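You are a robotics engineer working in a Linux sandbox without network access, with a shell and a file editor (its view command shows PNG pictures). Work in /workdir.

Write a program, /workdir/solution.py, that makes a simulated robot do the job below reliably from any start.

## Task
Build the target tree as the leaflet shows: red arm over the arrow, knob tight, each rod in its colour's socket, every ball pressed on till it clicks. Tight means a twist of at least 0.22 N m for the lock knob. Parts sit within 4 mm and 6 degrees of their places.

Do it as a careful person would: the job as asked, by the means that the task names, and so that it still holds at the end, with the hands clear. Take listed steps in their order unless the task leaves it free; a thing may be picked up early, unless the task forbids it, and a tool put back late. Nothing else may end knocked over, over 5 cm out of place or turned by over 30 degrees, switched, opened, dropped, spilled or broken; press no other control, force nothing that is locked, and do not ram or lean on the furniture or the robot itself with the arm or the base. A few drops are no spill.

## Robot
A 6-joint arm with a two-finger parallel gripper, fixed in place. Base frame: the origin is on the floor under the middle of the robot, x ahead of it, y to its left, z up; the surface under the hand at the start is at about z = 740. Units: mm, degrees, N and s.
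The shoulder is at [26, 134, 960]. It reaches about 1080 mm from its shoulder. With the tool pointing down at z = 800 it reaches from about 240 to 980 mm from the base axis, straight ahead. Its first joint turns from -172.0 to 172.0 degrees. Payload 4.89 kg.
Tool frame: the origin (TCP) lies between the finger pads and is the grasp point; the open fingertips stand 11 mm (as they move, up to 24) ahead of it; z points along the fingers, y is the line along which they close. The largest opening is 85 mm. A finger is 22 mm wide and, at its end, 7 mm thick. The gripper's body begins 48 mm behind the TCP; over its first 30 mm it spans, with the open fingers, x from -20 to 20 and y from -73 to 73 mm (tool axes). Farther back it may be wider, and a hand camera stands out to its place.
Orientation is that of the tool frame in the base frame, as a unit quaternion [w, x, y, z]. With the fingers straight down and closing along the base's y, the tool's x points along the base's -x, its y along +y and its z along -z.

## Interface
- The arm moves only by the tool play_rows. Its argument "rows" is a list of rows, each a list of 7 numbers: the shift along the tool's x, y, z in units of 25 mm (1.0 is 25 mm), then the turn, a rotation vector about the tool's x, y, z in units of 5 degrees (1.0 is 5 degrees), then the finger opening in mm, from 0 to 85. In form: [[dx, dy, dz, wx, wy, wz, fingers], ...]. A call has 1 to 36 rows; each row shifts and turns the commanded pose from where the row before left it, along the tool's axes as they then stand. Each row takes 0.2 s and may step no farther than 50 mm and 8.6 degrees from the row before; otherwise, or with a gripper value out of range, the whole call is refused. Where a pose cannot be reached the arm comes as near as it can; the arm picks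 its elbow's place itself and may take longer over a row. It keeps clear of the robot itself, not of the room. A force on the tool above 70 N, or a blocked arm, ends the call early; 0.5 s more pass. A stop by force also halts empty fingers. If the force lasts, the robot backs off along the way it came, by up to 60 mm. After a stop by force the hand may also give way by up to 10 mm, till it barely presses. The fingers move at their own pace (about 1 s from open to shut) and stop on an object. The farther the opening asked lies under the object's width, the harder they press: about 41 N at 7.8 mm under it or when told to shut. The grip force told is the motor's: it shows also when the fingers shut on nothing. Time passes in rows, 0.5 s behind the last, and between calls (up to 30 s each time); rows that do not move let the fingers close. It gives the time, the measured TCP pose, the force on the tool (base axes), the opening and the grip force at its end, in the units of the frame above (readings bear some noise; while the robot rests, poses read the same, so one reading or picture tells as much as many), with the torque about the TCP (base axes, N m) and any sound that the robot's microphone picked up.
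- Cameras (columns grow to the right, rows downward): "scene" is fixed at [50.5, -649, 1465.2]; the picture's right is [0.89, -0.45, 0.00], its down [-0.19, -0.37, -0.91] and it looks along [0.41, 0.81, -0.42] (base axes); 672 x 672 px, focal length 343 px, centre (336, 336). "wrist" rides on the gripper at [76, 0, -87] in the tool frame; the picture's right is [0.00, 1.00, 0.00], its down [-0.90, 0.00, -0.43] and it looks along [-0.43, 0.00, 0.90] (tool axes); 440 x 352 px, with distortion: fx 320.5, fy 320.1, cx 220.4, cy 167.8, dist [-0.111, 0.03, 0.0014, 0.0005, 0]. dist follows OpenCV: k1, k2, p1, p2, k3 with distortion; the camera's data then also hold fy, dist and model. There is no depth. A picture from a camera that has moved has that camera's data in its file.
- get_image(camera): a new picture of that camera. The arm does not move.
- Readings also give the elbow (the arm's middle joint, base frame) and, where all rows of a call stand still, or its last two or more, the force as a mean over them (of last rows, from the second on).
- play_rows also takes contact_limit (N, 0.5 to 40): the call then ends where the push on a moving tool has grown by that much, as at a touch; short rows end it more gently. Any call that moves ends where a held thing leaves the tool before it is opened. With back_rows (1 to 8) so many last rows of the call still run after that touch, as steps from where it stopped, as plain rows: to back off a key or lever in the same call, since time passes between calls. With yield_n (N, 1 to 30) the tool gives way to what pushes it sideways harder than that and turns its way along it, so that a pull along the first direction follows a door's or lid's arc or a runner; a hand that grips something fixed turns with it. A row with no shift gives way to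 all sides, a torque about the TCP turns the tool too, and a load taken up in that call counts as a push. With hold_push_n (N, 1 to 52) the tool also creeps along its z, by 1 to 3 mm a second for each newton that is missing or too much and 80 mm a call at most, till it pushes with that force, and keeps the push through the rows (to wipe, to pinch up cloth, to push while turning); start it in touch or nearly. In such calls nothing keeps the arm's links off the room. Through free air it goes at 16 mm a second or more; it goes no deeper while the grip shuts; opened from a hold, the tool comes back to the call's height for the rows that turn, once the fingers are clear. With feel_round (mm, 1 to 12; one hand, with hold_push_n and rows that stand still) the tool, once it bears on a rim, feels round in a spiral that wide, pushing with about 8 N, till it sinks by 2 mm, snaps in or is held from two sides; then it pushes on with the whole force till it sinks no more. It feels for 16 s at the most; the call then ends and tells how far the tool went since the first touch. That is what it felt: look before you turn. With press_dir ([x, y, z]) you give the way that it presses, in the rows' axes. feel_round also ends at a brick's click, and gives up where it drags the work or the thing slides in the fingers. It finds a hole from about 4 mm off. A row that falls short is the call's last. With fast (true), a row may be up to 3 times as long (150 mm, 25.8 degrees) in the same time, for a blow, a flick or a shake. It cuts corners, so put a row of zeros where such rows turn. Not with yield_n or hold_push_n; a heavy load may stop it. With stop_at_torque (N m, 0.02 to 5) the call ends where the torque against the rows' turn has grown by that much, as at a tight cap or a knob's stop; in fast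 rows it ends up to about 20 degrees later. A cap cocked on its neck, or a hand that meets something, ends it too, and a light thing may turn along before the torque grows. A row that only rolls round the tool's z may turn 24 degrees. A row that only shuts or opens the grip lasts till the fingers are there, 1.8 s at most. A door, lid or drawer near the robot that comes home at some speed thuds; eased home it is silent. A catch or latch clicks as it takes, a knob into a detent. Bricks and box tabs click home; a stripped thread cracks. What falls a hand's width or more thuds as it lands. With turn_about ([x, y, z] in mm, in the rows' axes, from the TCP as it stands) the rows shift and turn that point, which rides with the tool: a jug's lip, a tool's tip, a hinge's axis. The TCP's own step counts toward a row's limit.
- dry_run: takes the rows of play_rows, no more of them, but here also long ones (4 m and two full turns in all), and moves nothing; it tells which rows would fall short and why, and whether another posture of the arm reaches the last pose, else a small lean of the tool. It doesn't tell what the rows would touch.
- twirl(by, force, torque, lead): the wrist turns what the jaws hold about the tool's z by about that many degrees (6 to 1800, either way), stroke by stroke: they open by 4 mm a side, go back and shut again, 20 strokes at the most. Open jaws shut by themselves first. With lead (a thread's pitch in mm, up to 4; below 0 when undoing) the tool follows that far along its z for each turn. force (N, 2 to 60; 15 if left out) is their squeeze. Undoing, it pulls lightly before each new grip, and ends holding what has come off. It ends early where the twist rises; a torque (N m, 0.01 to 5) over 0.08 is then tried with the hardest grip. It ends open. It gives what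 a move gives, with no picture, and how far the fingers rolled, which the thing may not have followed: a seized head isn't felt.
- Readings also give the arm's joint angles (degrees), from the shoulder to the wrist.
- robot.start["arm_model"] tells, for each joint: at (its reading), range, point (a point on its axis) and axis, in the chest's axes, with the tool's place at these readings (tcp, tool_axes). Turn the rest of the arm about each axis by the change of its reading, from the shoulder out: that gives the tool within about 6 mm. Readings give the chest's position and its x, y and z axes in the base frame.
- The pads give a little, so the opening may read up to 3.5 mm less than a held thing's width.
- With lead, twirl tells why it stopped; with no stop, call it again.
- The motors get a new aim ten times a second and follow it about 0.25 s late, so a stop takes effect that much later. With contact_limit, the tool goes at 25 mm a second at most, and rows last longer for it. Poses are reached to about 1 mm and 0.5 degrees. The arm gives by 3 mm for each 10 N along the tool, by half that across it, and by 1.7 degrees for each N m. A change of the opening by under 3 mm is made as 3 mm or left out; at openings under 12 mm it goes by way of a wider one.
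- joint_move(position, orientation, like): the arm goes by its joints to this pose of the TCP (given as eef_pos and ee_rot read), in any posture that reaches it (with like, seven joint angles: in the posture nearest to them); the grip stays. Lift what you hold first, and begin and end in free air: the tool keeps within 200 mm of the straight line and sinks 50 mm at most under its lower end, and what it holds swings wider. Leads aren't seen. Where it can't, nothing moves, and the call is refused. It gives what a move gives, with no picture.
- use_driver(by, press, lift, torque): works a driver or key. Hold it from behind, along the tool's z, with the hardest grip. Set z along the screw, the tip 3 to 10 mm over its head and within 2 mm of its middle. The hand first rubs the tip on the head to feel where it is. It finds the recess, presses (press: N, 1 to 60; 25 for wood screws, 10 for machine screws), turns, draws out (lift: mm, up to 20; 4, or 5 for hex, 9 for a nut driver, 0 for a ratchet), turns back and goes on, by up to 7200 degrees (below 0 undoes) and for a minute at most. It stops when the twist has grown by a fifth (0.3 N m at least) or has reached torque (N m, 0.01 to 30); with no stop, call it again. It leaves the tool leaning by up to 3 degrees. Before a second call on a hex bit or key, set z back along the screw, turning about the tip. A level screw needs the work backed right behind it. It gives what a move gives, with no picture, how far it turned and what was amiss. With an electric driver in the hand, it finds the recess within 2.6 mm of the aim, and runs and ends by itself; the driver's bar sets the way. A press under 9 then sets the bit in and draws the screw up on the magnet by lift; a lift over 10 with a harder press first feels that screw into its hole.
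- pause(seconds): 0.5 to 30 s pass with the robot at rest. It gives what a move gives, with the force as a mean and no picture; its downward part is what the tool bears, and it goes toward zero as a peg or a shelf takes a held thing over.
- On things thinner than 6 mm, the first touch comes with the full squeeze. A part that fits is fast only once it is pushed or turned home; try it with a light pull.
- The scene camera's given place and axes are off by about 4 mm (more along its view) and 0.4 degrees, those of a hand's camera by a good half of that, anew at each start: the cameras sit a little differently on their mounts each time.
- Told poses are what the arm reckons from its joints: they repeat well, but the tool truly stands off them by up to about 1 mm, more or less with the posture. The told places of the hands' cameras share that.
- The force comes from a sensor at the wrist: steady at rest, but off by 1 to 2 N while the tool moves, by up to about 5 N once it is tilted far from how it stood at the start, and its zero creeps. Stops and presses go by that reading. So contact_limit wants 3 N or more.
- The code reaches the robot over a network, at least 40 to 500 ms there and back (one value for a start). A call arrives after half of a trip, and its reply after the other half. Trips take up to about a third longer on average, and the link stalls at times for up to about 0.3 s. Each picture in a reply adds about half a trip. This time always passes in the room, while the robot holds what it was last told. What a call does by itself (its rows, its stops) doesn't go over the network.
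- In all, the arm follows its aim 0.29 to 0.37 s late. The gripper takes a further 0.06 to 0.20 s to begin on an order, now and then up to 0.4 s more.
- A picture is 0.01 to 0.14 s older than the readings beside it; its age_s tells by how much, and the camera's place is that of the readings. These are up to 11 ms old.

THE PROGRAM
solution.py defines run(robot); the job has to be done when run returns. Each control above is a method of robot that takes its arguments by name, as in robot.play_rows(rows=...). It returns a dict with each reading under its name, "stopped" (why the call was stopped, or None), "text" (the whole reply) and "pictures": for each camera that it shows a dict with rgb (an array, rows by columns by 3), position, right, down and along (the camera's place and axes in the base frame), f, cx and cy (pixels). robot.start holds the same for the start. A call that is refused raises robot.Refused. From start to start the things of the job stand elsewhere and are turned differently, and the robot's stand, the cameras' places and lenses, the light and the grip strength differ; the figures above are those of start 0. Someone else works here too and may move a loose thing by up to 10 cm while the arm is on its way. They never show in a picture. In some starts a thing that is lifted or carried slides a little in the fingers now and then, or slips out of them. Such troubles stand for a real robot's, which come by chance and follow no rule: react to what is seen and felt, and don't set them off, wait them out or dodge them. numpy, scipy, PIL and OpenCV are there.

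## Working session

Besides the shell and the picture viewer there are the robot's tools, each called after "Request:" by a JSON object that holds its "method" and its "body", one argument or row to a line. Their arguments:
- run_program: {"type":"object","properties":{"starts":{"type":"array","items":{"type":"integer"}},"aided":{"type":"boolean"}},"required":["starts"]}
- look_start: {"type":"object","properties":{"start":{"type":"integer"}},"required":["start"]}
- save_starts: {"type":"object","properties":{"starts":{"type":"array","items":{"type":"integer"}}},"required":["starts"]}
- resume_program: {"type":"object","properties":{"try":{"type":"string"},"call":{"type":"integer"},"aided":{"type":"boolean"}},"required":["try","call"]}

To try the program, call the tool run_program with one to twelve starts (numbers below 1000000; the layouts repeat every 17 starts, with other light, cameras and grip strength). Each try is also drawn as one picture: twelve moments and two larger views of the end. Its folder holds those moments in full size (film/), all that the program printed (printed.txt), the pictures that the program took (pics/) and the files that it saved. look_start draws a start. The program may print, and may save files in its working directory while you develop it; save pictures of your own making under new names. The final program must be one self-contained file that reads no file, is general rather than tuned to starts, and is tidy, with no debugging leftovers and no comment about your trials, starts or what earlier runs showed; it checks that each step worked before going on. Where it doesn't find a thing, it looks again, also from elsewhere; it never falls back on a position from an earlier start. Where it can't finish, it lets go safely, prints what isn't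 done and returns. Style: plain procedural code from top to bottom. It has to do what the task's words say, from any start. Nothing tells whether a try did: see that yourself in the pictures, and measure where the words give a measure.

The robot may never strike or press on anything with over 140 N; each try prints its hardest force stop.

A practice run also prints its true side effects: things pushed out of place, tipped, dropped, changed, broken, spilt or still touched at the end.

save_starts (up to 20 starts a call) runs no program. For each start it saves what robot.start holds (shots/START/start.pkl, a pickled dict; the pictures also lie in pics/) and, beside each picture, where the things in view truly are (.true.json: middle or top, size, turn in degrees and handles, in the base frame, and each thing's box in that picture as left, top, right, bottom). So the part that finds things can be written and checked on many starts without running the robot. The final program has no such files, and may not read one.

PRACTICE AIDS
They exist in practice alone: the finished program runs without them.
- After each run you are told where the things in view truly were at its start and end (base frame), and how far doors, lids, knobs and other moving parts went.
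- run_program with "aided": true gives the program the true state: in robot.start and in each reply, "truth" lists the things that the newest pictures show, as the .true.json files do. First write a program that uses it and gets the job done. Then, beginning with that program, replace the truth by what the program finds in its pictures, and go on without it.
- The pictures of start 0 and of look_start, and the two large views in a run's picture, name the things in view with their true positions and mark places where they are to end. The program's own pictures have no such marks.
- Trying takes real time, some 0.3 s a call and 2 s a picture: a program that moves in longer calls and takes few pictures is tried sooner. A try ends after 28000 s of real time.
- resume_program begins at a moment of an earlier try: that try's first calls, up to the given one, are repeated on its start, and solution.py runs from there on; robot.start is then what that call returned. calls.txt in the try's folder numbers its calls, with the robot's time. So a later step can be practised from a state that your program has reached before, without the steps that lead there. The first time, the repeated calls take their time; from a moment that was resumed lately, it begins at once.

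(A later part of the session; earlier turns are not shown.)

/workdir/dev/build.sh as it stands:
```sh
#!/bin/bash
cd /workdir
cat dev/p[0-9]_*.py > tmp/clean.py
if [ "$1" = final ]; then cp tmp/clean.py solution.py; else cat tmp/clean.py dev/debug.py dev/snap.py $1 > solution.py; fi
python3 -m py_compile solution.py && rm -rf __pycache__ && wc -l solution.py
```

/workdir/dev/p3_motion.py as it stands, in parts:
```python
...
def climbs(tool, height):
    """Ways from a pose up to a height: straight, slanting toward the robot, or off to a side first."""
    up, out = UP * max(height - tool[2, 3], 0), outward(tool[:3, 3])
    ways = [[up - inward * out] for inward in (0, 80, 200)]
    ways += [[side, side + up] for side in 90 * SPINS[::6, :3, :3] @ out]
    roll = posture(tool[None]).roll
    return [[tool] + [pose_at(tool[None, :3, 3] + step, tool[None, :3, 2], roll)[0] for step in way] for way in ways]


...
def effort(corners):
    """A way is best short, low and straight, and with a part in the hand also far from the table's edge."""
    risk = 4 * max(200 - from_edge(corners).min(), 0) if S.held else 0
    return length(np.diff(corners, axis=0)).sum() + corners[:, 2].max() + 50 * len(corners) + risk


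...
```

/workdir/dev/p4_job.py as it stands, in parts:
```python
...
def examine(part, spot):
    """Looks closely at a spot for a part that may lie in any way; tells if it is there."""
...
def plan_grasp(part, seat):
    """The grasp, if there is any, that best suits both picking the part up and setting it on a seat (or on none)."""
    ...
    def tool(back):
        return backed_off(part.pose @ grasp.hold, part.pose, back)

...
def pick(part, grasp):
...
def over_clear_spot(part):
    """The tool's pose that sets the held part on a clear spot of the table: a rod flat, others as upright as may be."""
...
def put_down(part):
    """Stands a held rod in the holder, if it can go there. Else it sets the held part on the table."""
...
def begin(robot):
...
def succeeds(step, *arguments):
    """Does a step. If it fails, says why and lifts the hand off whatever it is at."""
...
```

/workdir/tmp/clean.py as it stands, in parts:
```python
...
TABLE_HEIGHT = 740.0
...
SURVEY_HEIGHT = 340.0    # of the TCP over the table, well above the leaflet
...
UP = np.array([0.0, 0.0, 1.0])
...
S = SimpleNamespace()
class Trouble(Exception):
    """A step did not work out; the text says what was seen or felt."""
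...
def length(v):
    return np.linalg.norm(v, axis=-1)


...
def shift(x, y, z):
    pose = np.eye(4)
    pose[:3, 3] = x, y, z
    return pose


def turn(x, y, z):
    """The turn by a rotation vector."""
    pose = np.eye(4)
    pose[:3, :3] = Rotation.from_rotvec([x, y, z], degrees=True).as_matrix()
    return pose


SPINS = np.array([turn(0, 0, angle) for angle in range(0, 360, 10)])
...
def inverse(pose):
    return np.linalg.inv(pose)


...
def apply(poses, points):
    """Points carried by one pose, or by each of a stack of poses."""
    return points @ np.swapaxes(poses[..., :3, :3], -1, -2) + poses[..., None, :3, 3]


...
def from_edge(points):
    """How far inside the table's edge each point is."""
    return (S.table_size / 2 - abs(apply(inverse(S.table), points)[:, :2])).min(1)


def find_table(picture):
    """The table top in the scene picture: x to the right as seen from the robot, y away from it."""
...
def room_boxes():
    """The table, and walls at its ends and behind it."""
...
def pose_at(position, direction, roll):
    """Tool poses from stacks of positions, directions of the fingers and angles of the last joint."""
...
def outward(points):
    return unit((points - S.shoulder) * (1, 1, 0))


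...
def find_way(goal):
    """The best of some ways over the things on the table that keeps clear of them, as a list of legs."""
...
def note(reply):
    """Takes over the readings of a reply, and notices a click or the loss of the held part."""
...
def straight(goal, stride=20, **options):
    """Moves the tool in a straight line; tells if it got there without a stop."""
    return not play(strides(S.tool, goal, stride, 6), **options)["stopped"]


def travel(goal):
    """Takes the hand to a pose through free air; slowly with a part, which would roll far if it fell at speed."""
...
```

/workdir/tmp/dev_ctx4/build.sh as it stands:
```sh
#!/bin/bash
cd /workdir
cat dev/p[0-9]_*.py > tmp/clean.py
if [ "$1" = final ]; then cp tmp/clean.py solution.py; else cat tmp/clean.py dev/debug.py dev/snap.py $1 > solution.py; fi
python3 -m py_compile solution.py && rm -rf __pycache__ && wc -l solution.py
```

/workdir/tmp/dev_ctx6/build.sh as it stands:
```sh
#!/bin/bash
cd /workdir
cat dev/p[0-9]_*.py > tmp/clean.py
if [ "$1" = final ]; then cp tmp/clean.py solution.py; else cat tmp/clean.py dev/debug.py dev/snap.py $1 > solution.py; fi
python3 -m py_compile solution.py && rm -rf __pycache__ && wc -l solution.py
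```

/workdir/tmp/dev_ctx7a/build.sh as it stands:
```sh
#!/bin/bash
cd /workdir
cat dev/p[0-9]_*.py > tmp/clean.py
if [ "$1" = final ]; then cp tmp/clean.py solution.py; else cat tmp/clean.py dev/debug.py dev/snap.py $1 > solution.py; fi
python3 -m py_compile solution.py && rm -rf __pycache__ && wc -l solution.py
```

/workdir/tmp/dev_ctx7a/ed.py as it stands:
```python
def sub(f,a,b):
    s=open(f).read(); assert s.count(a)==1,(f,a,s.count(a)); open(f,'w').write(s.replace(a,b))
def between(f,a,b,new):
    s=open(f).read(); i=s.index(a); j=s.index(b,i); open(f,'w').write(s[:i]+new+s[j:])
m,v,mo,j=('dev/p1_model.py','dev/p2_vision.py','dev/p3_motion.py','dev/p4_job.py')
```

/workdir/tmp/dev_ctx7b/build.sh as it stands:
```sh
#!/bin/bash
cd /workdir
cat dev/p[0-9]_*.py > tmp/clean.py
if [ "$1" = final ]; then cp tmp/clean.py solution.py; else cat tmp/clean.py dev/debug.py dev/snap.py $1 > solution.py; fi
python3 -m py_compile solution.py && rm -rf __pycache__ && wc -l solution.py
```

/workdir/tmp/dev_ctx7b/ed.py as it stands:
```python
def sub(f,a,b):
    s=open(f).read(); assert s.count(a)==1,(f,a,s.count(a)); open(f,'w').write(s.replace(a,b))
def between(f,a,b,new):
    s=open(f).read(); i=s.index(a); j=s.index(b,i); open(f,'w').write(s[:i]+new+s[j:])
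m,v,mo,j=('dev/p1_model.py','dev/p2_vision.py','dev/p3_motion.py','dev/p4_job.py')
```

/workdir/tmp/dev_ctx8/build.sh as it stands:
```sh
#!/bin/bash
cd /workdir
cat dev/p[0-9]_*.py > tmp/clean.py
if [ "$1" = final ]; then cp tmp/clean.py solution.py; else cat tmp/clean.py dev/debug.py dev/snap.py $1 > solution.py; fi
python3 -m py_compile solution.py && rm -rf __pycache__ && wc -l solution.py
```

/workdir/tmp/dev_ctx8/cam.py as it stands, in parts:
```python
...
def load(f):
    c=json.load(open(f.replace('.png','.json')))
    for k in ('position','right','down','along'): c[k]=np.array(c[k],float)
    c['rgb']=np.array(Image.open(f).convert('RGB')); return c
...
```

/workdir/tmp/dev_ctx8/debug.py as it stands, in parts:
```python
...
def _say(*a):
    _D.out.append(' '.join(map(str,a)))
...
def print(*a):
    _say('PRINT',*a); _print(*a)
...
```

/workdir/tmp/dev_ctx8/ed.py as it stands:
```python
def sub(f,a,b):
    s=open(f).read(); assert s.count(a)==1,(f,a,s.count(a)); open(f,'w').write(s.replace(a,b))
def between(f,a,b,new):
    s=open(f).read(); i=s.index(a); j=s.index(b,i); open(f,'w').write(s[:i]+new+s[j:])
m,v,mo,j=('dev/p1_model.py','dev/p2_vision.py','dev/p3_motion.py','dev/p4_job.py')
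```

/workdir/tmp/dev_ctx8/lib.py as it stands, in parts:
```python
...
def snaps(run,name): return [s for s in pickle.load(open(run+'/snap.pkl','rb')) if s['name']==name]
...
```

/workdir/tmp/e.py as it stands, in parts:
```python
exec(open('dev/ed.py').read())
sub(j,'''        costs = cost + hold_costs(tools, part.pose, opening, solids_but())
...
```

View /workdir/runs/026_start109/film.png

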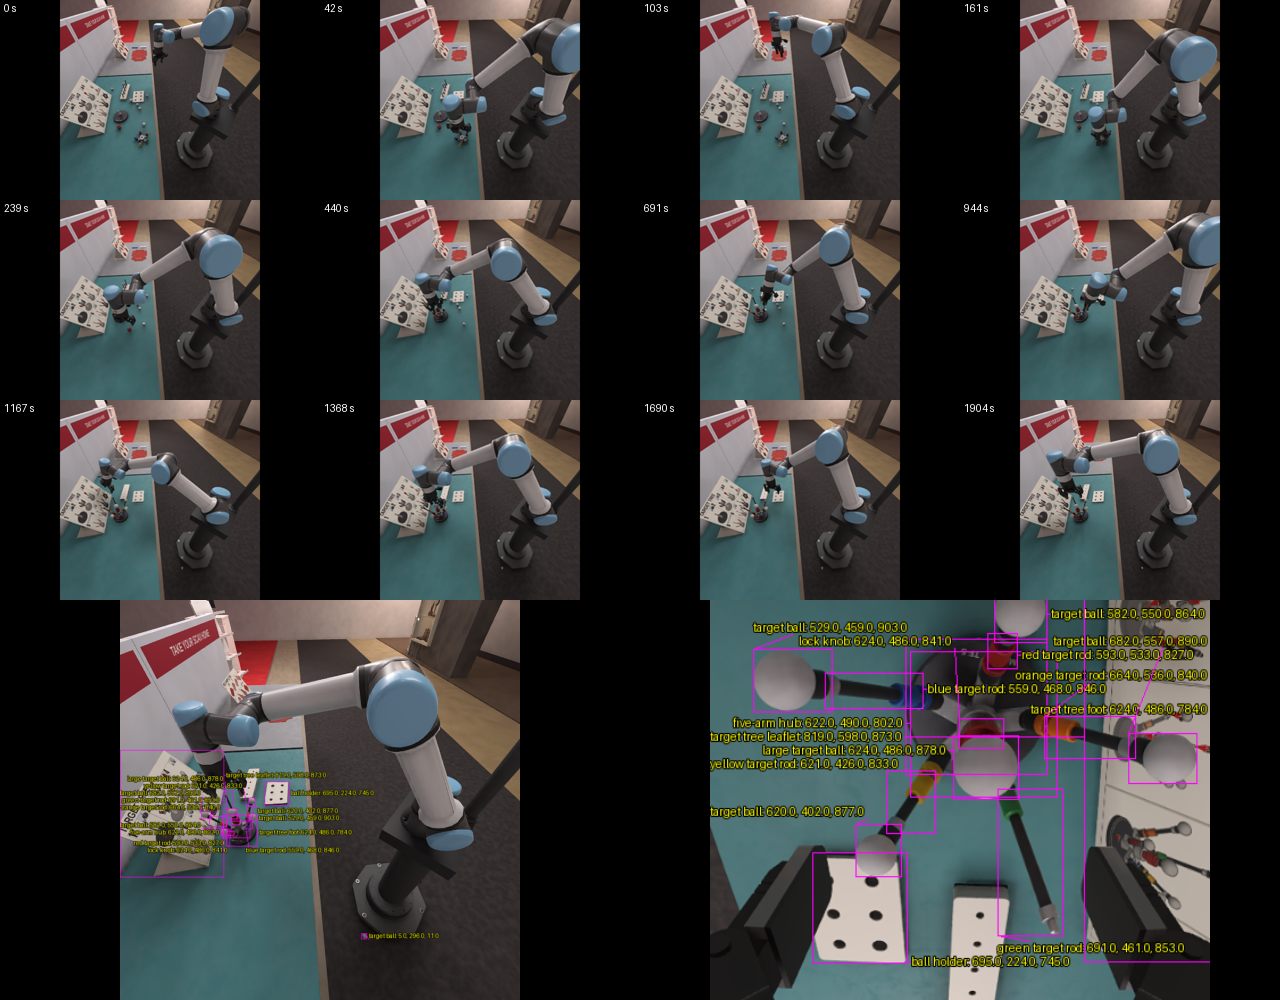

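```bash
cd /workdir && cat dev/lib.py; cat dev/x_drop2.py; cat dev/snap.py; cat dev/mkresume.py
```

```text
import sys,pickle,glob,json,time,numpy as np
sys.path.insert(0,'/workdir/dev')
from PIL import Image
np.set_printoptions(suppress=True,linewidth=200,precision=2)
for f in sorted(glob.glob('/workdir/dev/p[0-9]_*.py')): exec(compile(open(f).read(),f,'exec'))
from data import logs
PAL=np.array([[255,0,0],[0,0,255],[255,255,0],[0,200,0],[255,128,0],[0,110,110],[200,200,200],[0,0,0]],np.uint8)
def tool_of(r):
    w,x,y,z=r['ee_rot']; T=np.eye(4); T[:3,:3]=Rotation.from_quat([x,y,z,w]).as_matrix(); T[:3,3]=r['eef_pos']; return T
def show(v): return np.clip(v.rgb*140,0,255).astype(np.uint8)
def grid(ims,cols,out='/workdir/tmp/m.png'):
    ims=list(ims)
    while len(ims)%cols: ims.append(np.zeros_like(ims[0]))
    Image.fromarray(np.vstack([np.hstack(ims[i:i+cols]) for i in range(0,len(ims),cols)])).save(out)
def loadpic(f):
    c=json.load(open(f.replace('.png','.json'))); c['rgb']=np.array(Image.open(f).convert('RGB')); return c
def mk(name,model,pose): return SimpleNamespace(name=name,model=model,pose=pose)
def truth_parts(tr):
    P=[];B=[box(shift(500,300,720),(4000,4000,40))]
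    for t in tr:
        n=t['name']; x,y,z=t['centre']; z0=t['foot_top_z'][0]; a=t['yaw']-90
        if 'foot' in n: P.append(mk('foot',foot_model(),shift(x,y,z0)@turn(0,0,a)))
        elif 'hub' in n: P.append(mk('hub',hub_model(),shift(x,y,z0)@turn(0,0,a)@shift(-4.6,0,0)))
        elif 'knob' in n: P.append(mk('knob',knob_model(),shift(x,y,z0)))
        elif 'target rod' in n: P.append(mk(n.split()[0]+' rod',rod_model(COLOUR_NAMES.index(n.split()[0])),shift(x,y,z0)))
        elif 'large' in n: P.append(mk('large ball',ball_model(17,7.5),shift(x,y,z0)))
        elif 'target ball' in n: P.append(mk('ball',ball_model(12.5,6.5),shift(x,y,z0)))
        elif 'holder' in n: B.append(box(shift(x,y,z)@turn(0,0,t['yaw']),t['size']))
    return P,B
def overlay(v,parts,sc=3,size=None,reach=2):
    others=solids_of([p for p in S.parts if p.pose is not None and all(p is not q for q in parts)])
    e=match_edges(v,solids_of(parts),others,reach)
    im=cv2.resize(show(v),None,fx=sc,fy=sc,interpolation=cv2.INTER_CUBIC)
    c=np.array([220,176.])
    if e:
        uv=project(v,e.points); c=(uv.min(0)+uv.max(0))/2
        for (u,w),o,m in zip((uv+0.5)*sc-0.5,e.offset,e.merit):
            cv2.circle(im,(int(round(u)),int(round(w))),1,(255,255,255) if m>0.1 and abs(o)<0.8 else (255,0,255),-1)
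    if size: im=cv2.getRectSubPix(im,(size,size),tuple(map(float,c*sc)))
    return im
_logs={}
def runlog(run):
    if run not in _logs: _logs.clear(); _logs[run]=pickle.load(open(run+'/log.pkl','rb'))[1]
    return _logs[run]
def states(run):
    import os
    if not os.path.exists(run+'/states.pkl'): os.system(f'OMP_NUM_THREADS=1 python3 /workdir/dev/replay.py {run} >/dev/null')
    return pickle.load(open(run+'/states.pkl','rb'))
def view_at(run,n):
    log=runlog(run); p=dict(log[n-1][2]['pictures']['wrist']); p['rgb']=cv2.imdecode(p['rgb'],1)
    r=[l[2] for l in log[:n] if l[0]!='get_image'][-1]; v=make_view(p,tool_of(r),r['opening']); v.truth=log[n-1][2].get('truth'); v.n=n; return v
def restore(run,s):
    new_parts(); S.boxes,S.hand_eye,S.gain,S.tool,S.table,S.table_size,S.width=s['boxes'],s['he'],s['gain'],s['tool'],s['table'],s['size'],s['width']; S.shoulder=np.array([60,0,960.])
    for p,q,b in zip(S.parts,s['poses'],s['built']): p.pose,p.built=q,b
    S.held=S.parts[s['held'][0]] if s['held'] else None
    return view_at(run,s['n']),[S.parts[i] for i in s['parts']]
def label(im,t): cv2.putText(im,t,(3,14),0,0.45,(255,255,0)); return im
def snaps(run,name): return [s for s in pickle.load(open(run+'/snap.pkl','rb')) if s['name']==name]
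def load(run,s):
    import copy; s=copy.deepcopy(s); vars(S).clear(); vars(S).update(s['S']); return s['args'],[view_at(run,n) for n in s['views']]
def true_of(part,truth):
    key={'foot':'tree foot','hub':'hub','lock knob':'knob','large ball':'large'}.get(part.name) or ('target ball' if 'ball' in part.name else part.name.replace(' ',' target '))
    return [t for t in truth if key in t['name'] and (key!='target ball' or 'large' not in t['name'])]


# ======== recovery test: lets go of parts on the way, once each
_rng=np.random.default_rng(); _dropped=set(); _P=dict(hub=0.6,knob=0.6,ball=0.15,rod=0.3); ATTEMPTS=6
_travel=travel
def travel(goal):
    p=S.held
    if p and p.name not in _dropped:
        _dropped.add(p.name)
        if _rng.random()<_P[p.kind]:
            steps,last=[],S.tool
            for leg in find_way(goal):
                for pose in leg: steps.append(step_between(last,pose)); last=pose
            k=min(int(_rng.random()**1.5*12),len(steps)); steps=steps[:k]+[STILL]*4
            rows=[[*map(float,np.asarray(s)/(25,25,25,5,5,5)),0.0 if i<k else p.widths[-1]+20.0] for i,s in enumerate(steps)]
            S.robot.play_rows(rows=rows); _say('DROP',p.name,k); _print('[drop]',p.name)
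            S.held,p.pose,S.spilt,S.opening=None,None,True,p.widths[-1]+20.0; play([STILL]); raise Trouble('dropped')
    _travel(goal)


# ======== snapshots of the state for offline tests
import copy as _copy
_SNAP=[]
_look=look
def look():
    v=_look(); v.n=_D.n; return v
def _snap(name):
    f=globals()[name]
    def g(*a):
        vs=next((x for x in a if isinstance(x,list) and x and hasattr(x[0],'rgb')),[])
        st={k:v for k,v in vars(S).items() if k not in('robot','reading')}; st['reading']={'opening':S.reading['opening']}
        _SNAP.append(dict(name=name,n=_D.n,views=[v.n for v in vs],**_copy.deepcopy(dict(S=st,args=[None if x is vs else x for x in a]))))
        return f(*a)
    globals()[name]=g
for _n in ('find_fallen','find_all','plan_grasp','find_way'): _snap(_n)
# mkresume.py RUN N: builds a solution.py that goes on from the last snapshot at call N of that run
import sys,pickle,base64,os
s=[s for s in pickle.load(open('runs/%s/snap.pkl'%sys.argv[1],'rb')) if s['n']==int(sys.argv[2])][-1]
open('tmp/x_res.py','w').write('''
import base64 as _b64
def begin(robot):
    vars(S).clear(); vars(S).update(_pickle.loads(_b64.b64decode(%r))); S.robot=robot; play([STILL])
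ATTEMPTS=4
_adv=advance; _n0=[]
def advance(f):
    _n0.append(len(tree()))
    if len(tree())>=_n0[0]+%s: S.done=True; return
    _adv(f)
'''%(base64.b64encode(pickle.dumps(s['S'])),sys.argv[3] if len(sys.argv)>3 else 1))
os.system('dev/build.sh tmp/x_res.py')
```

```bash
cd /workdir && python3 - <<'EOF'
import glob,re
for f in sorted(glob.glob('runs/0*/debug.txt')):
    L=open(f).read().split('\n')
    for i,l in enumerate(L):
        if 'PRINT the' in l and 'ball' in l and 'slipped' in l:
            prev=[x for x in L[max(0,i-4):i] if x.startswith('  #')][-1]
            pos=re.search(r't [\d.]+ (\[[^\]]*\])',prev).group(1)
            name=l.split('PRINT the ')[1].split(' slipped')[0]
            found=None
            for k in range(i+1,len(L)):
                if L[k].startswith('PICK') or L[k].startswith('PLAN_GRASP'):
                    for q in range(k,i,-1):
                        if 'find_fallen' in L[q] and 'array' in L[q]: found=L[q].strip()[:90]; break
                    break
            print(f[5:-10],name[-10:],prev.split()[1],pos,found)
EOF
```

```text
016_start25 large ball line_up [565.1, 490.4, 907.5] find_fallen 0.3s ('0.86', array([780.2, 361.4, 758. ]), 'err[-0.6 -0.6 -0.1] tilt 68.4/70'
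016_start25 e blue rod line_up [580.0, 381.7, 951.0] find_fallen 0.3s ('0.95', array([420.7, 410.2, 760. ]), 'err[-0.  -1.  -0.3] tilt 7.3/0')
016_start25  green rod line_up [568.9, 585.4, 963.6] find_fallen 0.3s ('0.98', array([936. , 340.4, 760. ]), 'err[ 0.1 -0.4 -0.4] tilt 0.4/0')
016_start27 large ball line_up [538.8, 331.5, 926.9] find_fallen 0.3s ('0.94', array([654.7, 459.1, 756. ]), 'err[ 0.4  0.6 -0.7] tilt 71.0/70'
016_start27 orange rod line_up [656.0, 245.3, 921.3] find_fallen 0.4s ('0.95', array([603.6, 268.3, 766. ]), 'err[1.8 1.3 0.4] tilt 36.5/0')
016_start28 large ball line_up [562.6, 350.3, 910.6] find_fallen 0.3s ('0.93', array([567.4, 302.5, 758. ]), 'err[-3.7  4.3  0.8] tilt 71.7/70'
016_start29 large ball line_up [616.1, 466.9, 929.4] find_fallen 0.3s ('0.88', array([613.2, 309.6, 760. ]), 'err[ 0.6 -0.6 -0.2] tilt 84.2/87'
017_start34 he red rod line_up [864.4, 426.9, 828.1] find_fallen 2.7s ('0.92', array([593.3, 326.3, 760. ]), 'err[-0.3  0.8  0.5] tilt 12.9/0')
017_start34 yellow rod line_up [648.4, 410.7, 875.6] find_fallen 1.5s ('0.99', array([863.9, 426.1, 760. ]), 'err[0.7 0.2 0.3] tilt 1.0/0')
017_start36 he red rod line_up [463.5, 226.9, 948.1] find_fallen 1.6s ('0.95', array([684.6, 329.1, 760. ]), 'err[ 1.2  0.  -0.6] tilt 13.6/0')
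017_start37 he red rod line_up [629.4, 312.8, 828.7] find_fallen 1.6s ('0.98', array([715. , 438.1, 760. ]), 'err[-0.   0.1  0.1] tilt 1.9/0')
017_start37 yellow rod line_up [568.1, 331.4, 947.8] find_fallen 1.6s ('0.99', array([916.9,  92.5, 760. ]), 'err[0.8 0.7 0.1] tilt 1.8/0')
017_start37  green rod line_up [482.3, 278.9, 880.6] find_fallen 1.4s ('0.96', array([510.8, 321.1, 752. ]), 'err[0.9 0.4 0. ] tilt 72.1/73')
017_start38 large ball line_up [506.4, 320.7, 926.8] find_fallen 1.9s ('0.93', array([665.9, 334.3, 758. ]), 'err[-0.1 -0.6 -0.6] tilt 67.9/70'
017_start38  green rod line_up [933.9, 207.6, 887.4] find_fallen 1.5s ('0.76', array([865.3, 226.2, 754. ]), 'err[ 0.3 -0.3  0. ] tilt 70.1/73'
017_start40 orange rod line_up [474.7, 446.0, 934.7] find_fallen 2.5s ('0.97', array([713.1, 439.8, 760. ]), 'err[ 0.4 -1.   0.1] tilt 10.4/0')
017_start41 large ball line_up [682.5, 345.4, 844.2] find_fallen 1.7s ('0.86', array([604.1, 393.7, 760. ]), 'err[ 0.1 -0.4 -0.2] tilt 100.8/10
017_start41 e blue rod line_up [598.1, 231.7, 839.5] find_fallen 1.5s ('0.98', array([988.8, 337.2, 762. ]), 'err[-0.4  0.4  0.4] tilt 0.8/0')
020_start70 e blue rod travel [306.4, 569.6, 816.2] find_fallen 1.6s ('0.78', array([241.6, 697. , 754. ]), 'err[ 0.1  0.4 -0.1] tilt 71.4/73'
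024_start73 he red rod travel [410.6, 371.3, 911.8] find_fallen 1.9s ('0.90', array([563.9, 198.4, 760. ]), '')
024_start92 yellow rod travel [422.4, 390.7, 828.5] find_fallen 1.8s ('1.00', array([609.4, 313.3, 760. ]), '')
025_start97 yellow rod travel [586.8, 308.9, 862.7] find_fallen 1.3s ('0.98', array([812.2, 177.6, 760. ]), '')
026_start108  green rod travel [883.4, 142.7, 890.7] find_fallen 1.5s ('0.87', array([872.4, 107.7, 752. ]), '')
026_start109  green rod travel [947.1, 353.0, 834.4] find_fallen 1.5s ('0.95', array([976. , 355.7, 752. ]), '')
026_start109  green rod travel [342.8, 591.1, 892.9] None
026_start113 yellow rod travel [635.4, 205.2, 948.2] find_fallen 1.6s ('0.95', array([611.1, 148.7, 760. ]), '')
026_start113 e blue rod travel [607.0, 482.5, 951.5] find_fallen 1.1s ('0.79', array([677.6, 473.3, 754. ]), '')
```

```bash
cd /workdir && cat > dev/x_roll.py <<'EOF'


# ======== experiment: how far does a ball roll that falls from a height
_rng=np.random.default_rng()
def _balls():
    S.robot.get_image(camera="scene"); a=list(_D.truth)
    S.robot.get_image(camera="wrist"); a+=list(_D.truth)
    return [np.array(t['centre']) for t in a if t['name'].startswith('target ball')]
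def _run(robot):
    begin(robot); out=[]
    straight(shift(0, 0, max(TABLE_HEIGHT + SURVEY_HEIGHT - S.tool[2, 3], 0)) @ S.tool, stride=40)
    find_table(S.robot.get_image(camera="scene")["pictures"]["scene"]); S.boxes = room_boxes()
    for k in range(3):
        if succeeds(locate,S.hub,k): break
    balls=sorted([p for p in S.parts[-5:] if p.pose is not None],key=lambda p:p.pose[1,3],reverse=True); fails=0
    def cycle(p):
        if S.held: put_down(p)
        if not examine(p,(p.pose@(*p.marks[0][1],1))[:3]): raise Trouble('gone')
        g=plan_grasp(p,p.seat) or plan_grasp(p,None)
        if not g: p.pose=None; raise Trouble('no grasp')
        pick(p,g)
        t=over_clear_spot(p); c=(t@p.in_hand)[:3,3]
        spot=apply(S.table,np.array([[-330+_rng.uniform(-30,30),-80,0.]]))[0]
        h=_rng.choice([20,45,90,170]); a=_rng.uniform(0,6.283); b=_rng.uniform(0,6.283); tl=_rng.uniform(0,20)
        t=shift(*spot+h*UP)@turn(tl*np.cos(b),tl*np.sin(b),0)@shift(*-c)@t
        travel(t); before=_balls()
        d=np.array([np.cos(a),np.sin(a),0])*14@S.tool[:3,:3]/25
        rows=[[*map(float,d),0,0,0,0.0 if i<1 else 45.0] for i in range(5)]
        S.robot.play_rows(rows=rows); S.held,S.opening=None,45.0; known=[q.pose[:3,3] for q in S.parts[-5:] if q.pose is not None and q is not p]
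        note(S.robot.pause(seconds=4)); p.pose=None
        travel(pose_at((spot+330*UP-60*outward(spot))[None],-UP[None],[0])[0])
        new=[x for x in _balls() if all(length((x-k)[:2])>15 for k in known) and x[2]>700]
        x=min(new,key=lambda x:length(x-spot),default=None)
        out.append((int(h),None if x is None else (apply(inverse(S.table),x[None])[0]-apply(inverse(S.table),spot[None])[0]).round().tolist(),round(float(from_edge(spot[None])[0]))))
        if x is not None: p.pose=shift(*x[:2],735)
    while balls and len(out)<30 and fails<8:
        p=balls[0]
        if not succeeds(cycle,p): fails+=1
        if p.pose is None: balls.pop(0)
    _pickle.dump(out,open('roll.pkl','wb'))
def print(*a): _say('PRINT',*a)
EOF
dev/build.sh dev/x_roll.py
```

```text
1668 solution.py
```

Request:
{"method": "run_program", "body": {
  "starts": [0,1,5,6,7,12],
  "aided": true
}}

```text
start 0: the program ran to its end; ended at 1281 s after 609 calls; force stops 0; side effects: tt ball2 is still touched; picture: runs/027_start0/film.png
truly, at the start (base frame, mm): target tree foot middle [517.0, 455.0, 784.0], turned -67.0 degrees; five-arm hub middle [352.0, 617.0, 757.0], turned -168.0 degrees; red target rod middle [775.0, 420.0, 778.0], turned -37.0 degrees; blue target rod middle [883.0, 340.0, 800.0], turned -37.0 degrees; yellow target rod middle [739.0, 447.0, 785.0], turned -37.0 degrees; green target rod middle [811.0, 394.0, 808.0], turned -37.0 degrees; orange target rod middle [847.0, 367.0, 793.0], turned -37.0 degrees; lock knob middle [448.0, 691.0, 764.0], turned -125.0 degrees; target ball middle [845.0, 184.0, 756.0], turned 155.0 degrees; target ball middle [656.0, 402.0, 756.0], turned -158.0 degrees; target ball middle [891.0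, 441.0, 756.0], turned 113.0 degrees; target ball middle [640.0, 200.0, 756.0], turned 88.0 degrees; target ball middle [592.0, 326.0, 756.0], turned -22.0 degrees; large target ball middle [553.0, 282.0, 761.0], turned -31.0 degrees; ball holder middle [728.0, 262.0, 745.0], turned -45.0 degrees; rod holder middle [811.0, 394.0, 752.0], turned -37.0 degrees
truly, at the end (base frame, mm): target tree foot middle [517.0, 455.0, 784.0], turned -67.0 degrees; five-arm hub middle [351.0, 617.0, 757.0], turned -168.0 degrees; blue target rod middle [883.0, 340.0, 800.0], turned -37.0 degrees; yellow target rod middle [739.0, 447.0, 785.0], turned -37.0 degrees; green target rod middle [811.0, 394.0, 808.0], turned -37.0 degrees; orange target rod middle [847.0, 367.0, 793.0], turned -37.0 degrees; lock knob middle [454.0, 690.0, 764.0], turned -133.0 degrees; target ball middle [845.0, 184.0, 756.0], turned 155.0 degrees; target ball middle [656.0, 402.0, 756.0], turned -158.0 degrees; target ball middle [388.0, 677.0, 829.0], turned -128.0 degrees; target ball middle [640.0, 200.0, 756.0], turned 88.0 degrees; target ball middle [592.0, 326.0, 756.0], turned -22.0 degrees; large target ball middle [553.0, 282.0, 761.0], turned -31.0 degrees; target tree leaflet middle [774.0, 694.0, 873.0], turned -50.0 degrees
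[slid] ball for the green rod [-4.8  0.1  4.1 -0.  -0.1  0.4]
[slid] ball for the green rod [-1.6  0.6  3.5 -0.   1.3  0.3]
built 0 of 13; sim 1281 s, real 1219 s, calls 609

start 1: the program ran to its end; ended at 470 s after 226 calls; force stops 0; side effects: none; picture: runs/027_start1/film.png
truly, at the start (base frame, mm): target tree foot middle [609.0, 506.0, 784.0], turned -100.0 degrees; five-arm hub middle [413.0, 726.0, 757.0], turned -32.0 degrees; red target rod middle [807.0, 372.0, 778.0], turned -41.0 degrees; blue target rod middle [908.0, 282.0, 800.0], turned -41.0 degrees; yellow target rod middle [773.0, 401.0, 785.0], turned -41.0 degrees; green target rod middle [841.0, 342.0, 808.0], turned -41.0 degrees; orange target rod middle [874.0, 312.0, 793.0], turned -41.0 degrees; lock knob middle [320.0, 542.0, 764.0], turned 108.0 degrees; target ball middle [814.0, 118.0, 756.0], turned 175.0 degrees; target ball middle [678.0, 183.0, 756.0], turned 61.0 degrees; target ball middle [558.0, 320.0, 756.0], turned 73.0 degrees; target ball middle [487.0, 349.0, 756.0], turned -101.0 degrees; target ball middle [588.0, 360.0, 756.0], turned -120.0 degrees; large target ball middle [673.0, 386.0, 761.0], turned -44.0 degrees
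truly, at the end (base frame, mm): target tree foot middle [609.0, 506.0, 784.0], turned -100.0 degrees; five-arm hub middle [413.0, 726.0, 757.0], turned -32.0 degrees; red target rod middle [807.0, 372.0, 778.0], turned -41.0 degrees; blue target rod middle [908.0, 282.0, 800.0], turned -41.0 degrees; yellow target rod middle [773.0, 401.0, 785.0], turned -41.0 degrees; green target rod middle [841.0, 342.0, 808.0], turned -41.0 degrees; orange target rod middle [874.0, 312.0, 793.0], turned -41.0 degrees; lock knob middle [320.0, 542.0, 764.0], turned 108.0 degrees; target ball middle [446.0, 638.0, 751.0], turned -117.0 degrees; target ball middle [330.0, 690.0, 751.0], turned -166.0 degrees; target ball middle [537.0, 736.0, 751.0], turned -159.0 degrees; target ball middle [436.0, 761.0, 753.0], turned -31.0 degrees; large target ball middle [673.0, 386.0, 761.0], turned -44.0 degrees; target tree leaflet middle [808.0, 610.0, 873.0], turned -47.0 degrees
built 0 of 13; sim 470 s, real 466 s, calls 226

start 5: the program ran to its end; ended at 1399 s after 630 calls; force stops 0; side effects: none; picture: runs/027_start5/film.png
truly, at the start (base frame, mm): target tree foot middle [505.0, 329.0, 784.0], turned -114.0 degrees; five-arm hub middle [326.0, 465.0, 757.0], turned 141.0 degrees; red target rod middle [745.0, 218.0, 778.0], turned -47.0 degrees; blue target rod middle [837.0, 119.0, 800.0], turned -47.0 degrees; yellow target rod middle [714.0, 251.0, 785.0], turned -47.0 degrees; green target rod middle [776.0, 185.0, 808.0], turned -47.0 degrees; orange target rod middle [807.0, 152.0, 793.0], turned -47.0 degrees; lock knob middle [360.0, 305.0, 764.0], turned -147.0 degrees; target ball middle [474.0, 187.0, 756.0], turned -14.0 degrees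; target ball middle [567.0, 63.0, 756.0], turned 168.0 degrees; target ball middle [734.0, 14.0, 756.0], turned -63.0 degrees; target ball middle [603.0, 427.0, 756.0], turned -132.0 degrees; target ball middle [563.0, 198.0, 756.0], turned -67.0 degrees; large target ball middle [637.0, 290.0, 761.0], turned -97.0 degrees; ball holder middle [658.0, 120.0, 745.0], turned -45.0 degrees; rod holder middle [776.0, 185.0, 752.0], turned -47.0 degrees
truly, at the end (base frame, mm): target tree foot middle [505.0, 329.0, 784.0], turned -114.0 degrees; five-arm hub middle [328.0, 465.0, 757.0], turned 140.0 degrees; red target rod middle [745.0, 218.0, 778.0], turned -47.0 degrees; blue target rod middle [837.0, 119.0, 800.0], turned -47.0 degrees; yellow target rod middle [714.0, 251.0, 785.0], turned -47.0 degrees; green target rod middle [776.0, 185.0, 808.0], turned -47.0 degrees; orange target rod middle [807.0, 152.0, 793.0], turned -47.0 degrees; lock knob middle [360.0, 305.0, 764.0], turned -147.0 degrees; target ball middle [431.0, 513.0, 751.0], turned -52.0 degrees; target ball middle [278.0, 530.0, 751.0], turned -7.0 degrees; target ball middle [382.0, 516.0, 751.0], turned -13.0 degrees; large target ball middle [637.0, 290.0, 761.0], turned -97.0 degrees
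[slid] ball for the red rod [ 0.6 -0.2 -0.4  0.  -0.4 -0. ]
built 0 of 13; sim 1399 s, real 1259 s, calls 630

start 6: the program ran to its end; ended at 920 s after 454 calls; force stops 0; side effects: none; picture: runs/027_start6/film.png
truly, at the start (base frame, mm): target tree foot middle [592.0, 467.0, 784.0], turned -54.0 degrees; five-arm hub middle [440.0, 683.0, 757.0], turned -157.0 degrees; red target rod middle [793.0, 345.0, 778.0], turned -37.0 degrees; blue target rod middle [901.0, 263.0, 800.0], turned -37.0 degrees; yellow target rod middle [757.0, 372.0, 785.0], turned -37.0 degrees; green target rod middle [829.0, 318.0, 808.0], turned -37.0 degrees; orange target rod middle [865.0, 290.0, 793.0], turned -37.0 degrees; lock knob middle [526.0, 317.0, 764.0], turned -96.0 degrees; target ball middle [713.0, 442.0, 756.0], turned -21.0 degrees; target ball middle [709.0, 65.0, 756.0], turned -2.0 degrees; target ball middle [422.0, 418.0, 756.0], turned 125.0 degrees; target ball middle [896.0, 128.0, 756.0], turned -75.0 degrees; target ball middle [567.0, 267.0, 756.0], turned -60.0 degrees; large target ball middle [778.0, 110.0, 761.0], turned 157.0 degrees
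truly, at the end (base frame, mm): target tree foot middle [592.0, 467.0, 784.0], turned -54.0 degrees; five-arm hub middle [455.0, 680.0, 757.0], turned -135.0 degrees; blue target rod middle [901.0, 263.0, 800.0], turned -37.0 degrees; green target rod middle [829.0, 318.0, 808.0], turned -37.0 degrees; orange target rod middle [865.0, 290.0, 793.0], turned -37.0 degrees; lock knob middle [526.0, 317.0, 764.0], turned -96.0 degrees; target ball middle [457.0, 574.0, 751.0], turned -123.0 degrees; target ball middle [422.0, 418.0, 756.0], turned 125.0 degrees; target ball middle [567.0, 267.0, 756.0], turned -60.0 degrees; target tree leaflet middle [801.0, 581.0, 873.0], turned -47.0 degrees
[slid] ball for the orange rod [ 1.  -0.3 -1.1  0.  -0.9 -0.6]
built 0 of 13; sim 920 s, real 911 s, calls 454

start 7: the program ran to its end; ended at 1130 s after 483 calls; force stops 0; side effects: tt ball4 is still touched; picture: runs/027_start7/film.png
truly, at the start (base frame, mm): target tree foot middle [625.0, 486.0, 784.0], turned -145.0 degrees; five-arm hub middle [346.0, 502.0, 757.0], turned 66.0 degrees; red target rod middle [817.0, 304.0, 778.0], turned -48.0 degrees; blue target rod middle [908.0, 204.0, 800.0], turned -48.0 degrees; yellow target rod middle [787.0, 337.0, 785.0], turned -48.0 degrees; green target rod middle [847.0, 270.0, 808.0], turned -48.0 degrees; orange target rod middle [877.0, 237.0, 793.0], turned -48.0 degrees; lock knob middle [541.0, 559.0, 764.0], turned -29.0 degrees; target ball middle [990.0, 338.0, 756.0], turned -63.0 degrees; target ball middle [414.0, 418.0, 756.0], turned -73.0 degrees; target ball middle [625.0, 170.0, 756.0], turned 88.0 degrees; target ball middle [609.0, 313.0, 756.0], turned 99.0 degrees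; target ball middle [559.0, 330.0, 756.0], turned 49.0 degrees; large target ball middle [694.0, 318.0, 761.0], turned -61.0 degrees; ball holder middle [693.0, 226.0, 745.0], turned -45.0 degrees
truly, at the end (base frame, mm): target tree foot middle [625.0, 486.0, 784.0], turned -145.0 degrees; five-arm hub middle [346.0, 502.0, 757.0], turned 66.0 degrees; red target rod middle [817.0, 304.0, 778.0], turned -48.0 degrees; blue target rod middle [908.0, 204.0, 800.0], turned -48.0 degrees; yellow target rod middle [787.0, 337.0, 785.0], turned -48.0 degrees; green target rod middle [847.0, 270.0, 808.0], turned -48.0 degrees; orange target rod middle [877.0, 237.0, 793.0], turned -48.0 degrees; lock knob middle [542.0, 558.0, 764.0], turned -30.0 degrees; target ball middle [378.0, 595.0, 751.0], turned 161.0 degrees; target ball middle [625.0, 170.0, 756.0], turned 88.0 degrees; target ball middle [354.0, 787.0, 751.0], turned 72.0 degrees; target ball middle [434.0, 720.0, 826.0], turned 12.0 degrees; target tree leaflet middle [819.0, 598.0, 873.0], turned -39.0 degrees
[slid] ball for the red rod [-0.9  0.1  2.4 -0.   2.3  0.7]
built 0 of 13; sim 1130 s, real 1093 s, calls 483

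start 12: the program ran to its end; ended at 1661 s after 868 calls; force stops 0; side effects: none; picture: runs/027_start12/film.png
truly, at the start (base frame, mm): target tree foot middle [615.0, 465.0, 784.0], turned 62.0 degrees; five-arm hub middle [456.0, 380.0, 757.0], turned -89.0 degrees; red target rod middle [774.0, 329.0, 778.0], turned -45.0 degrees; blue target rod middle [870.0, 233.0, 800.0], turned -45.0 degrees; yellow target rod middle [742.0, 361.0, 785.0], turned -45.0 degrees; green target rod middle [806.0, 297.0, 808.0], turned -45.0 degrees; orange target rod middle [838.0, 265.0, 793.0], turned -45.0 degrees; lock knob middle [515.0, 275.0, 764.0], turned -32.0 degrees; target ball middle [787.0, 89.0, 756.0], turned -107.0 degrees; target ball middle [767.0, 253.0, 756.0], turned -142.0 degrees; target ball middle [812.0, 177.0, 756.0], turned -90.0 degrees; target ball middle [683.0, 112.0, 756.0], turned -127.0 degrees; target ball middle [578.0, 215.0, 756.0], turned -175.0 degrees; large target ball middle [949.0, 251.0, 761.0], turned 12.0 degrees; ball holder middle [693.0, 226.0, 745.0], turned -45.0 degrees; rod holder middle [806.0, 297.0, 752.0], turned -45.0 degrees
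truly, at the end (base frame, mm): target tree foot middle [615.0, 465.0, 784.0], turned 62.0 degrees; five-arm hub middle [456.0, 380.0, 757.0], turned -89.0 degrees; red target rod middle [774.0, 329.0, 778.0], turned -45.0 degrees; yellow target rod middle [742.0, 361.0, 785.0], turned -45.0 degrees; green target rod middle [806.0, 297.0, 808.0], turned -45.0 degrees; orange target rod middle [838.0, 265.0, 793.0], turned -45.0 degrees; lock knob middle [515.0, 275.0, 764.0], turned -32.0 degrees; target ball middle [787.0, 89.0, 756.0], turned -107.0 degrees; target ball middle [243.0, 863.0, 751.0], turned 27.0 degrees; target ball middle [812.0, 177.0, 756.0], turned -90.0 degrees; target ball middle [683.0, 112.0, 756.0], turned -127.0 degrees; target ball middle [578.0, 215.0, 756.0], turned -175.0 degrees
[slid] ball for the yellow rod [ 1.1 -0.  -1.5 -0.1  7.1  1.2]
[slid] ball for the yellow rod [-0.8  0.1  1.1 -0.  -0.   0. ]
built 0 of 13; sim 1661 s, real 1583 s, calls 868
```

```bash
cd /workdir && dev/build.sh >/dev/null; python3 - <<'EOF'
import pickle,glob,numpy as np
R=[]
for f in sorted(glob.glob('runs/027*/roll.pkl')):
    o=pickle.load(open(f,'rb')); R+=o; print(f,len(o))
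for h in (20,45,90,170):
    d=sorted(999 if x is None else int(np.hypot(*x[:2])) for hh,x,e in R if hh==h); print(h,d)
print({e for h,x,e in R})
EOF
grep -h PRINT runs/027*/debug.txt | sort | uniq -c
```

```text
runs/027_start0/roll.pkl 18
runs/027_start1/roll.pkl 5
runs/027_start12/roll.pkl 30
runs/027_start5/roll.pkl 23
runs/027_start6/roll.pkl 12
runs/027_start7/roll.pkl 14
20 [13, 16, 16, 16, 20, 22, 22, 25, 37, 81, 86, 88, 97, 105, 131]
45 [13, 21, 25, 27, 30, 32, 34, 35, 36, 37, 41, 42, 44, 45, 48, 59, 65, 66, 74, 75, 75, 76, 77, 80, 90, 97, 98, 98, 111, 119, 132]
90 [1, 15, 15, 17, 19, 22, 22, 30, 46, 48, 72, 82, 84, 89, 98, 102, 110, 132, 178, 186, 207, 223, 227, 337]
170 [17, 18, 21, 25, 29, 39, 40, 41, 42, 47, 49, 66, 67, 68, 71, 77, 86, 88, 91, 94, 96, 101, 107, 107, 119, 127, 140, 207, 211, 229, 233, 275]
{256, 248, 226, 225, 227, 249, 294, 229, 233, 269, 239, 272, 241, 280, 281}
      2 PRINT gone
      7 PRINT no grasp
      1 PRINT the ball for the blue rod slipped out of the fingers
      1 PRINT the ball for the green rod is not where it was seen
      1 PRINT the ball for the green rod slipped out of the fingers
      1 PRINT the ball for the red rod slipped out of the fingers
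      1 PRINT the ball for the yellow rod is not where it was seen
      1 PRINT the ball for the yellow rod slipped out of the fingers
      2 PRINT the hand touched something on its way to the ball for the orange rod
     27 PRINT there is no room for the hand where it should go
```

```bash
cd /workdir && cat > dev/t_risk.py <<'EOF'
exec(open('/workdir/dev/lib.py').read())
import copy,os
def true_risk(legs,start):
    P=np.array([start[:3,3]]+[p[:3,3] for l in legs for p in l]); mid=(P[1:]+P[:-1])/2; ds=length(np.diff(P,axis=0))
    h=mid[:,2]-TABLE_HEIGHT-28; s=np.clip(28+0.4*h,28,80)
    return (ds*0.35*np.exp(-from_edge(mid)/s)).sum(),ds.sum()
tot=[];t0=time.time();worst=0
for run in sorted(glob.glob('/workdir/runs/026_start*'))+sorted(glob.glob('/workdir/runs/025_start*'))[:5]:
    for s in snaps(run,'find_way'):
        if not s['S']['held'] or s['S']['held'].kind!='ball': continue
        s=copy.deepcopy(s); vars(S).clear(); vars(S).update(s['S'])
        t=time.time(); legs=find_way(s['args'][0]); worst=max(worst,time.time()-t); r,l=true_risk(legs,S.tool); tot.append((r,l,len(legs),from_edge(S.tool[None,:3,3])[0],from_edge(s['args'][0][None,:3,3])[0]))
tot=np.array(tot); print(len(tot),'risk/len',tot[:,0].sum()/tot[:,1].sum(),'sum risk',tot[:,0].sum(),'mean len',tot[:,1].mean(),'legs',tot[:,2].mean(),'time',time.time()-t0,worst)
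print(np.percentile(tot[:,3],[0,10,25,50,75]),np.percentile(tot[:,4],[0,10,25,50,75]))
EOF
OMP_NUM_THREADS=1 python3 dev/t_risk.py
```

```text
114 risk/len 0.03789875018209319 sum risk 1671.0348635447083 mean len 386.77266366254963 legs 1.9385964912280702 time 23.642117738723755 1.2378871440887451
[ 30.29  74.66 115.95 183.8  258.53] [-10.74  72.04 154.59 202.36 295.19]
```

```bash
cd /workdir && cp dev/p3_motion.py tmp/p3_before_risk.py && python3 - <<'EOF'
exec(open('dev/ed.py').read())
between(mo,"def effort(corners):","def find_way(goal):",'''def effort(corners):
    """A way is best short, low and straight. With a part, it is also not high near the table's edge."""
    legs, risk = length(np.diff(corners, axis=0)), 0
    if S.held:      # the farther a part falls, the farther it rolls
        shares = np.linspace(0.1, 0.9, 5)[:, None, None]
        points = (corners[:-1] * (1 - shares) + corners[1:] * shares).reshape(-1, 3)
        rolls = np.clip(17 + 0.4 * (points[:, 2] - TABLE_HEIGHT), 28, 80)
        risk = np.exp(-from_edge(points) / rolls) @ np.tile(legs, len(shares)) * 4
    return legs.sum() + corners[:, 2].max() + 50 * len(corners) + risk


''')
EOF
OMP_NUM_THREADS=1 python3 dev/t_risk.py
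python3 - <<'EOF'
import os
os.chdir('/workdir')
exec(open('dev/ed.py').read())
sub(mo,"for side in 90 * SPINS[::6, :3, :3] @ out]","for side in np.vstack([90 * SPINS[::6, :3, :3] @ out, 200 * SPINS[::3, :3, :3] @ out])]")
EOF
OMP_NUM_THREADS=1 python3 dev/t_risk.py
```

```text
114 risk/len 0.025703565886968583 sum risk 1199.5123529934926 mean len 409.36102914374226 legs 2.508771929824561 time 31.191099405288696 2.061682939529419
[ 30.29  74.66 115.95 183.8  258.53] [-10.74  72.04 154.59 202.36 295.19]
114 risk/len 0.02041561813620511 sum risk 1001.1627406434717 mean len 430.16720068425707 legs 2.5789473684210527 time 75.44293737411499 4.482800245285034
[ 30.29  74.66 115.95 183.8  258.53] [-10.74  72.04 154.59 202.36 295.19]
```

```bash
cd /workdir && python3 - <<'EOF'
exec(open('dev/ed.py').read())
sub(mo,"for side in np.vstack([90 * SPINS[::6, :3, :3] @ out, 200 * SPINS[::3, :3, :3] @ out])]","for far in (90, 190) for side in far * SPINS[::6, :3, :3] @ out]")
EOF
OMP_NUM_THREADS=1 python3 dev/t_risk.py; sed -i 's/for far in (90, 190) for side in far \* SPINS\[::6/for far in (90, 190) for side in far * SPINS[::4/' dev/p3_motion.py; OMP_NUM_THREADS=1 python3 dev/t_risk.py
```

```text
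114 risk/len 0.022667857724005563 sum risk 1080.2756013658325 mean len 418.0413465508756 legs 2.517543859649123 time 51.13752603530884 3.0712242126464844
[ 30.29  74.66 115.95 183.8  258.53] [-10.74  72.04 154.59 202.36 295.19]
114 risk/len 0.02097425337303349 sum risk 1018.3336480185343 mean len 425.89126485393734 legs 2.5789473684210527 time 83.39559841156006 6.800143241882324
[ 30.29  74.66 115.95 183.8  258.53] [-10.74  72.04 154.59 202.36 295.19]
```

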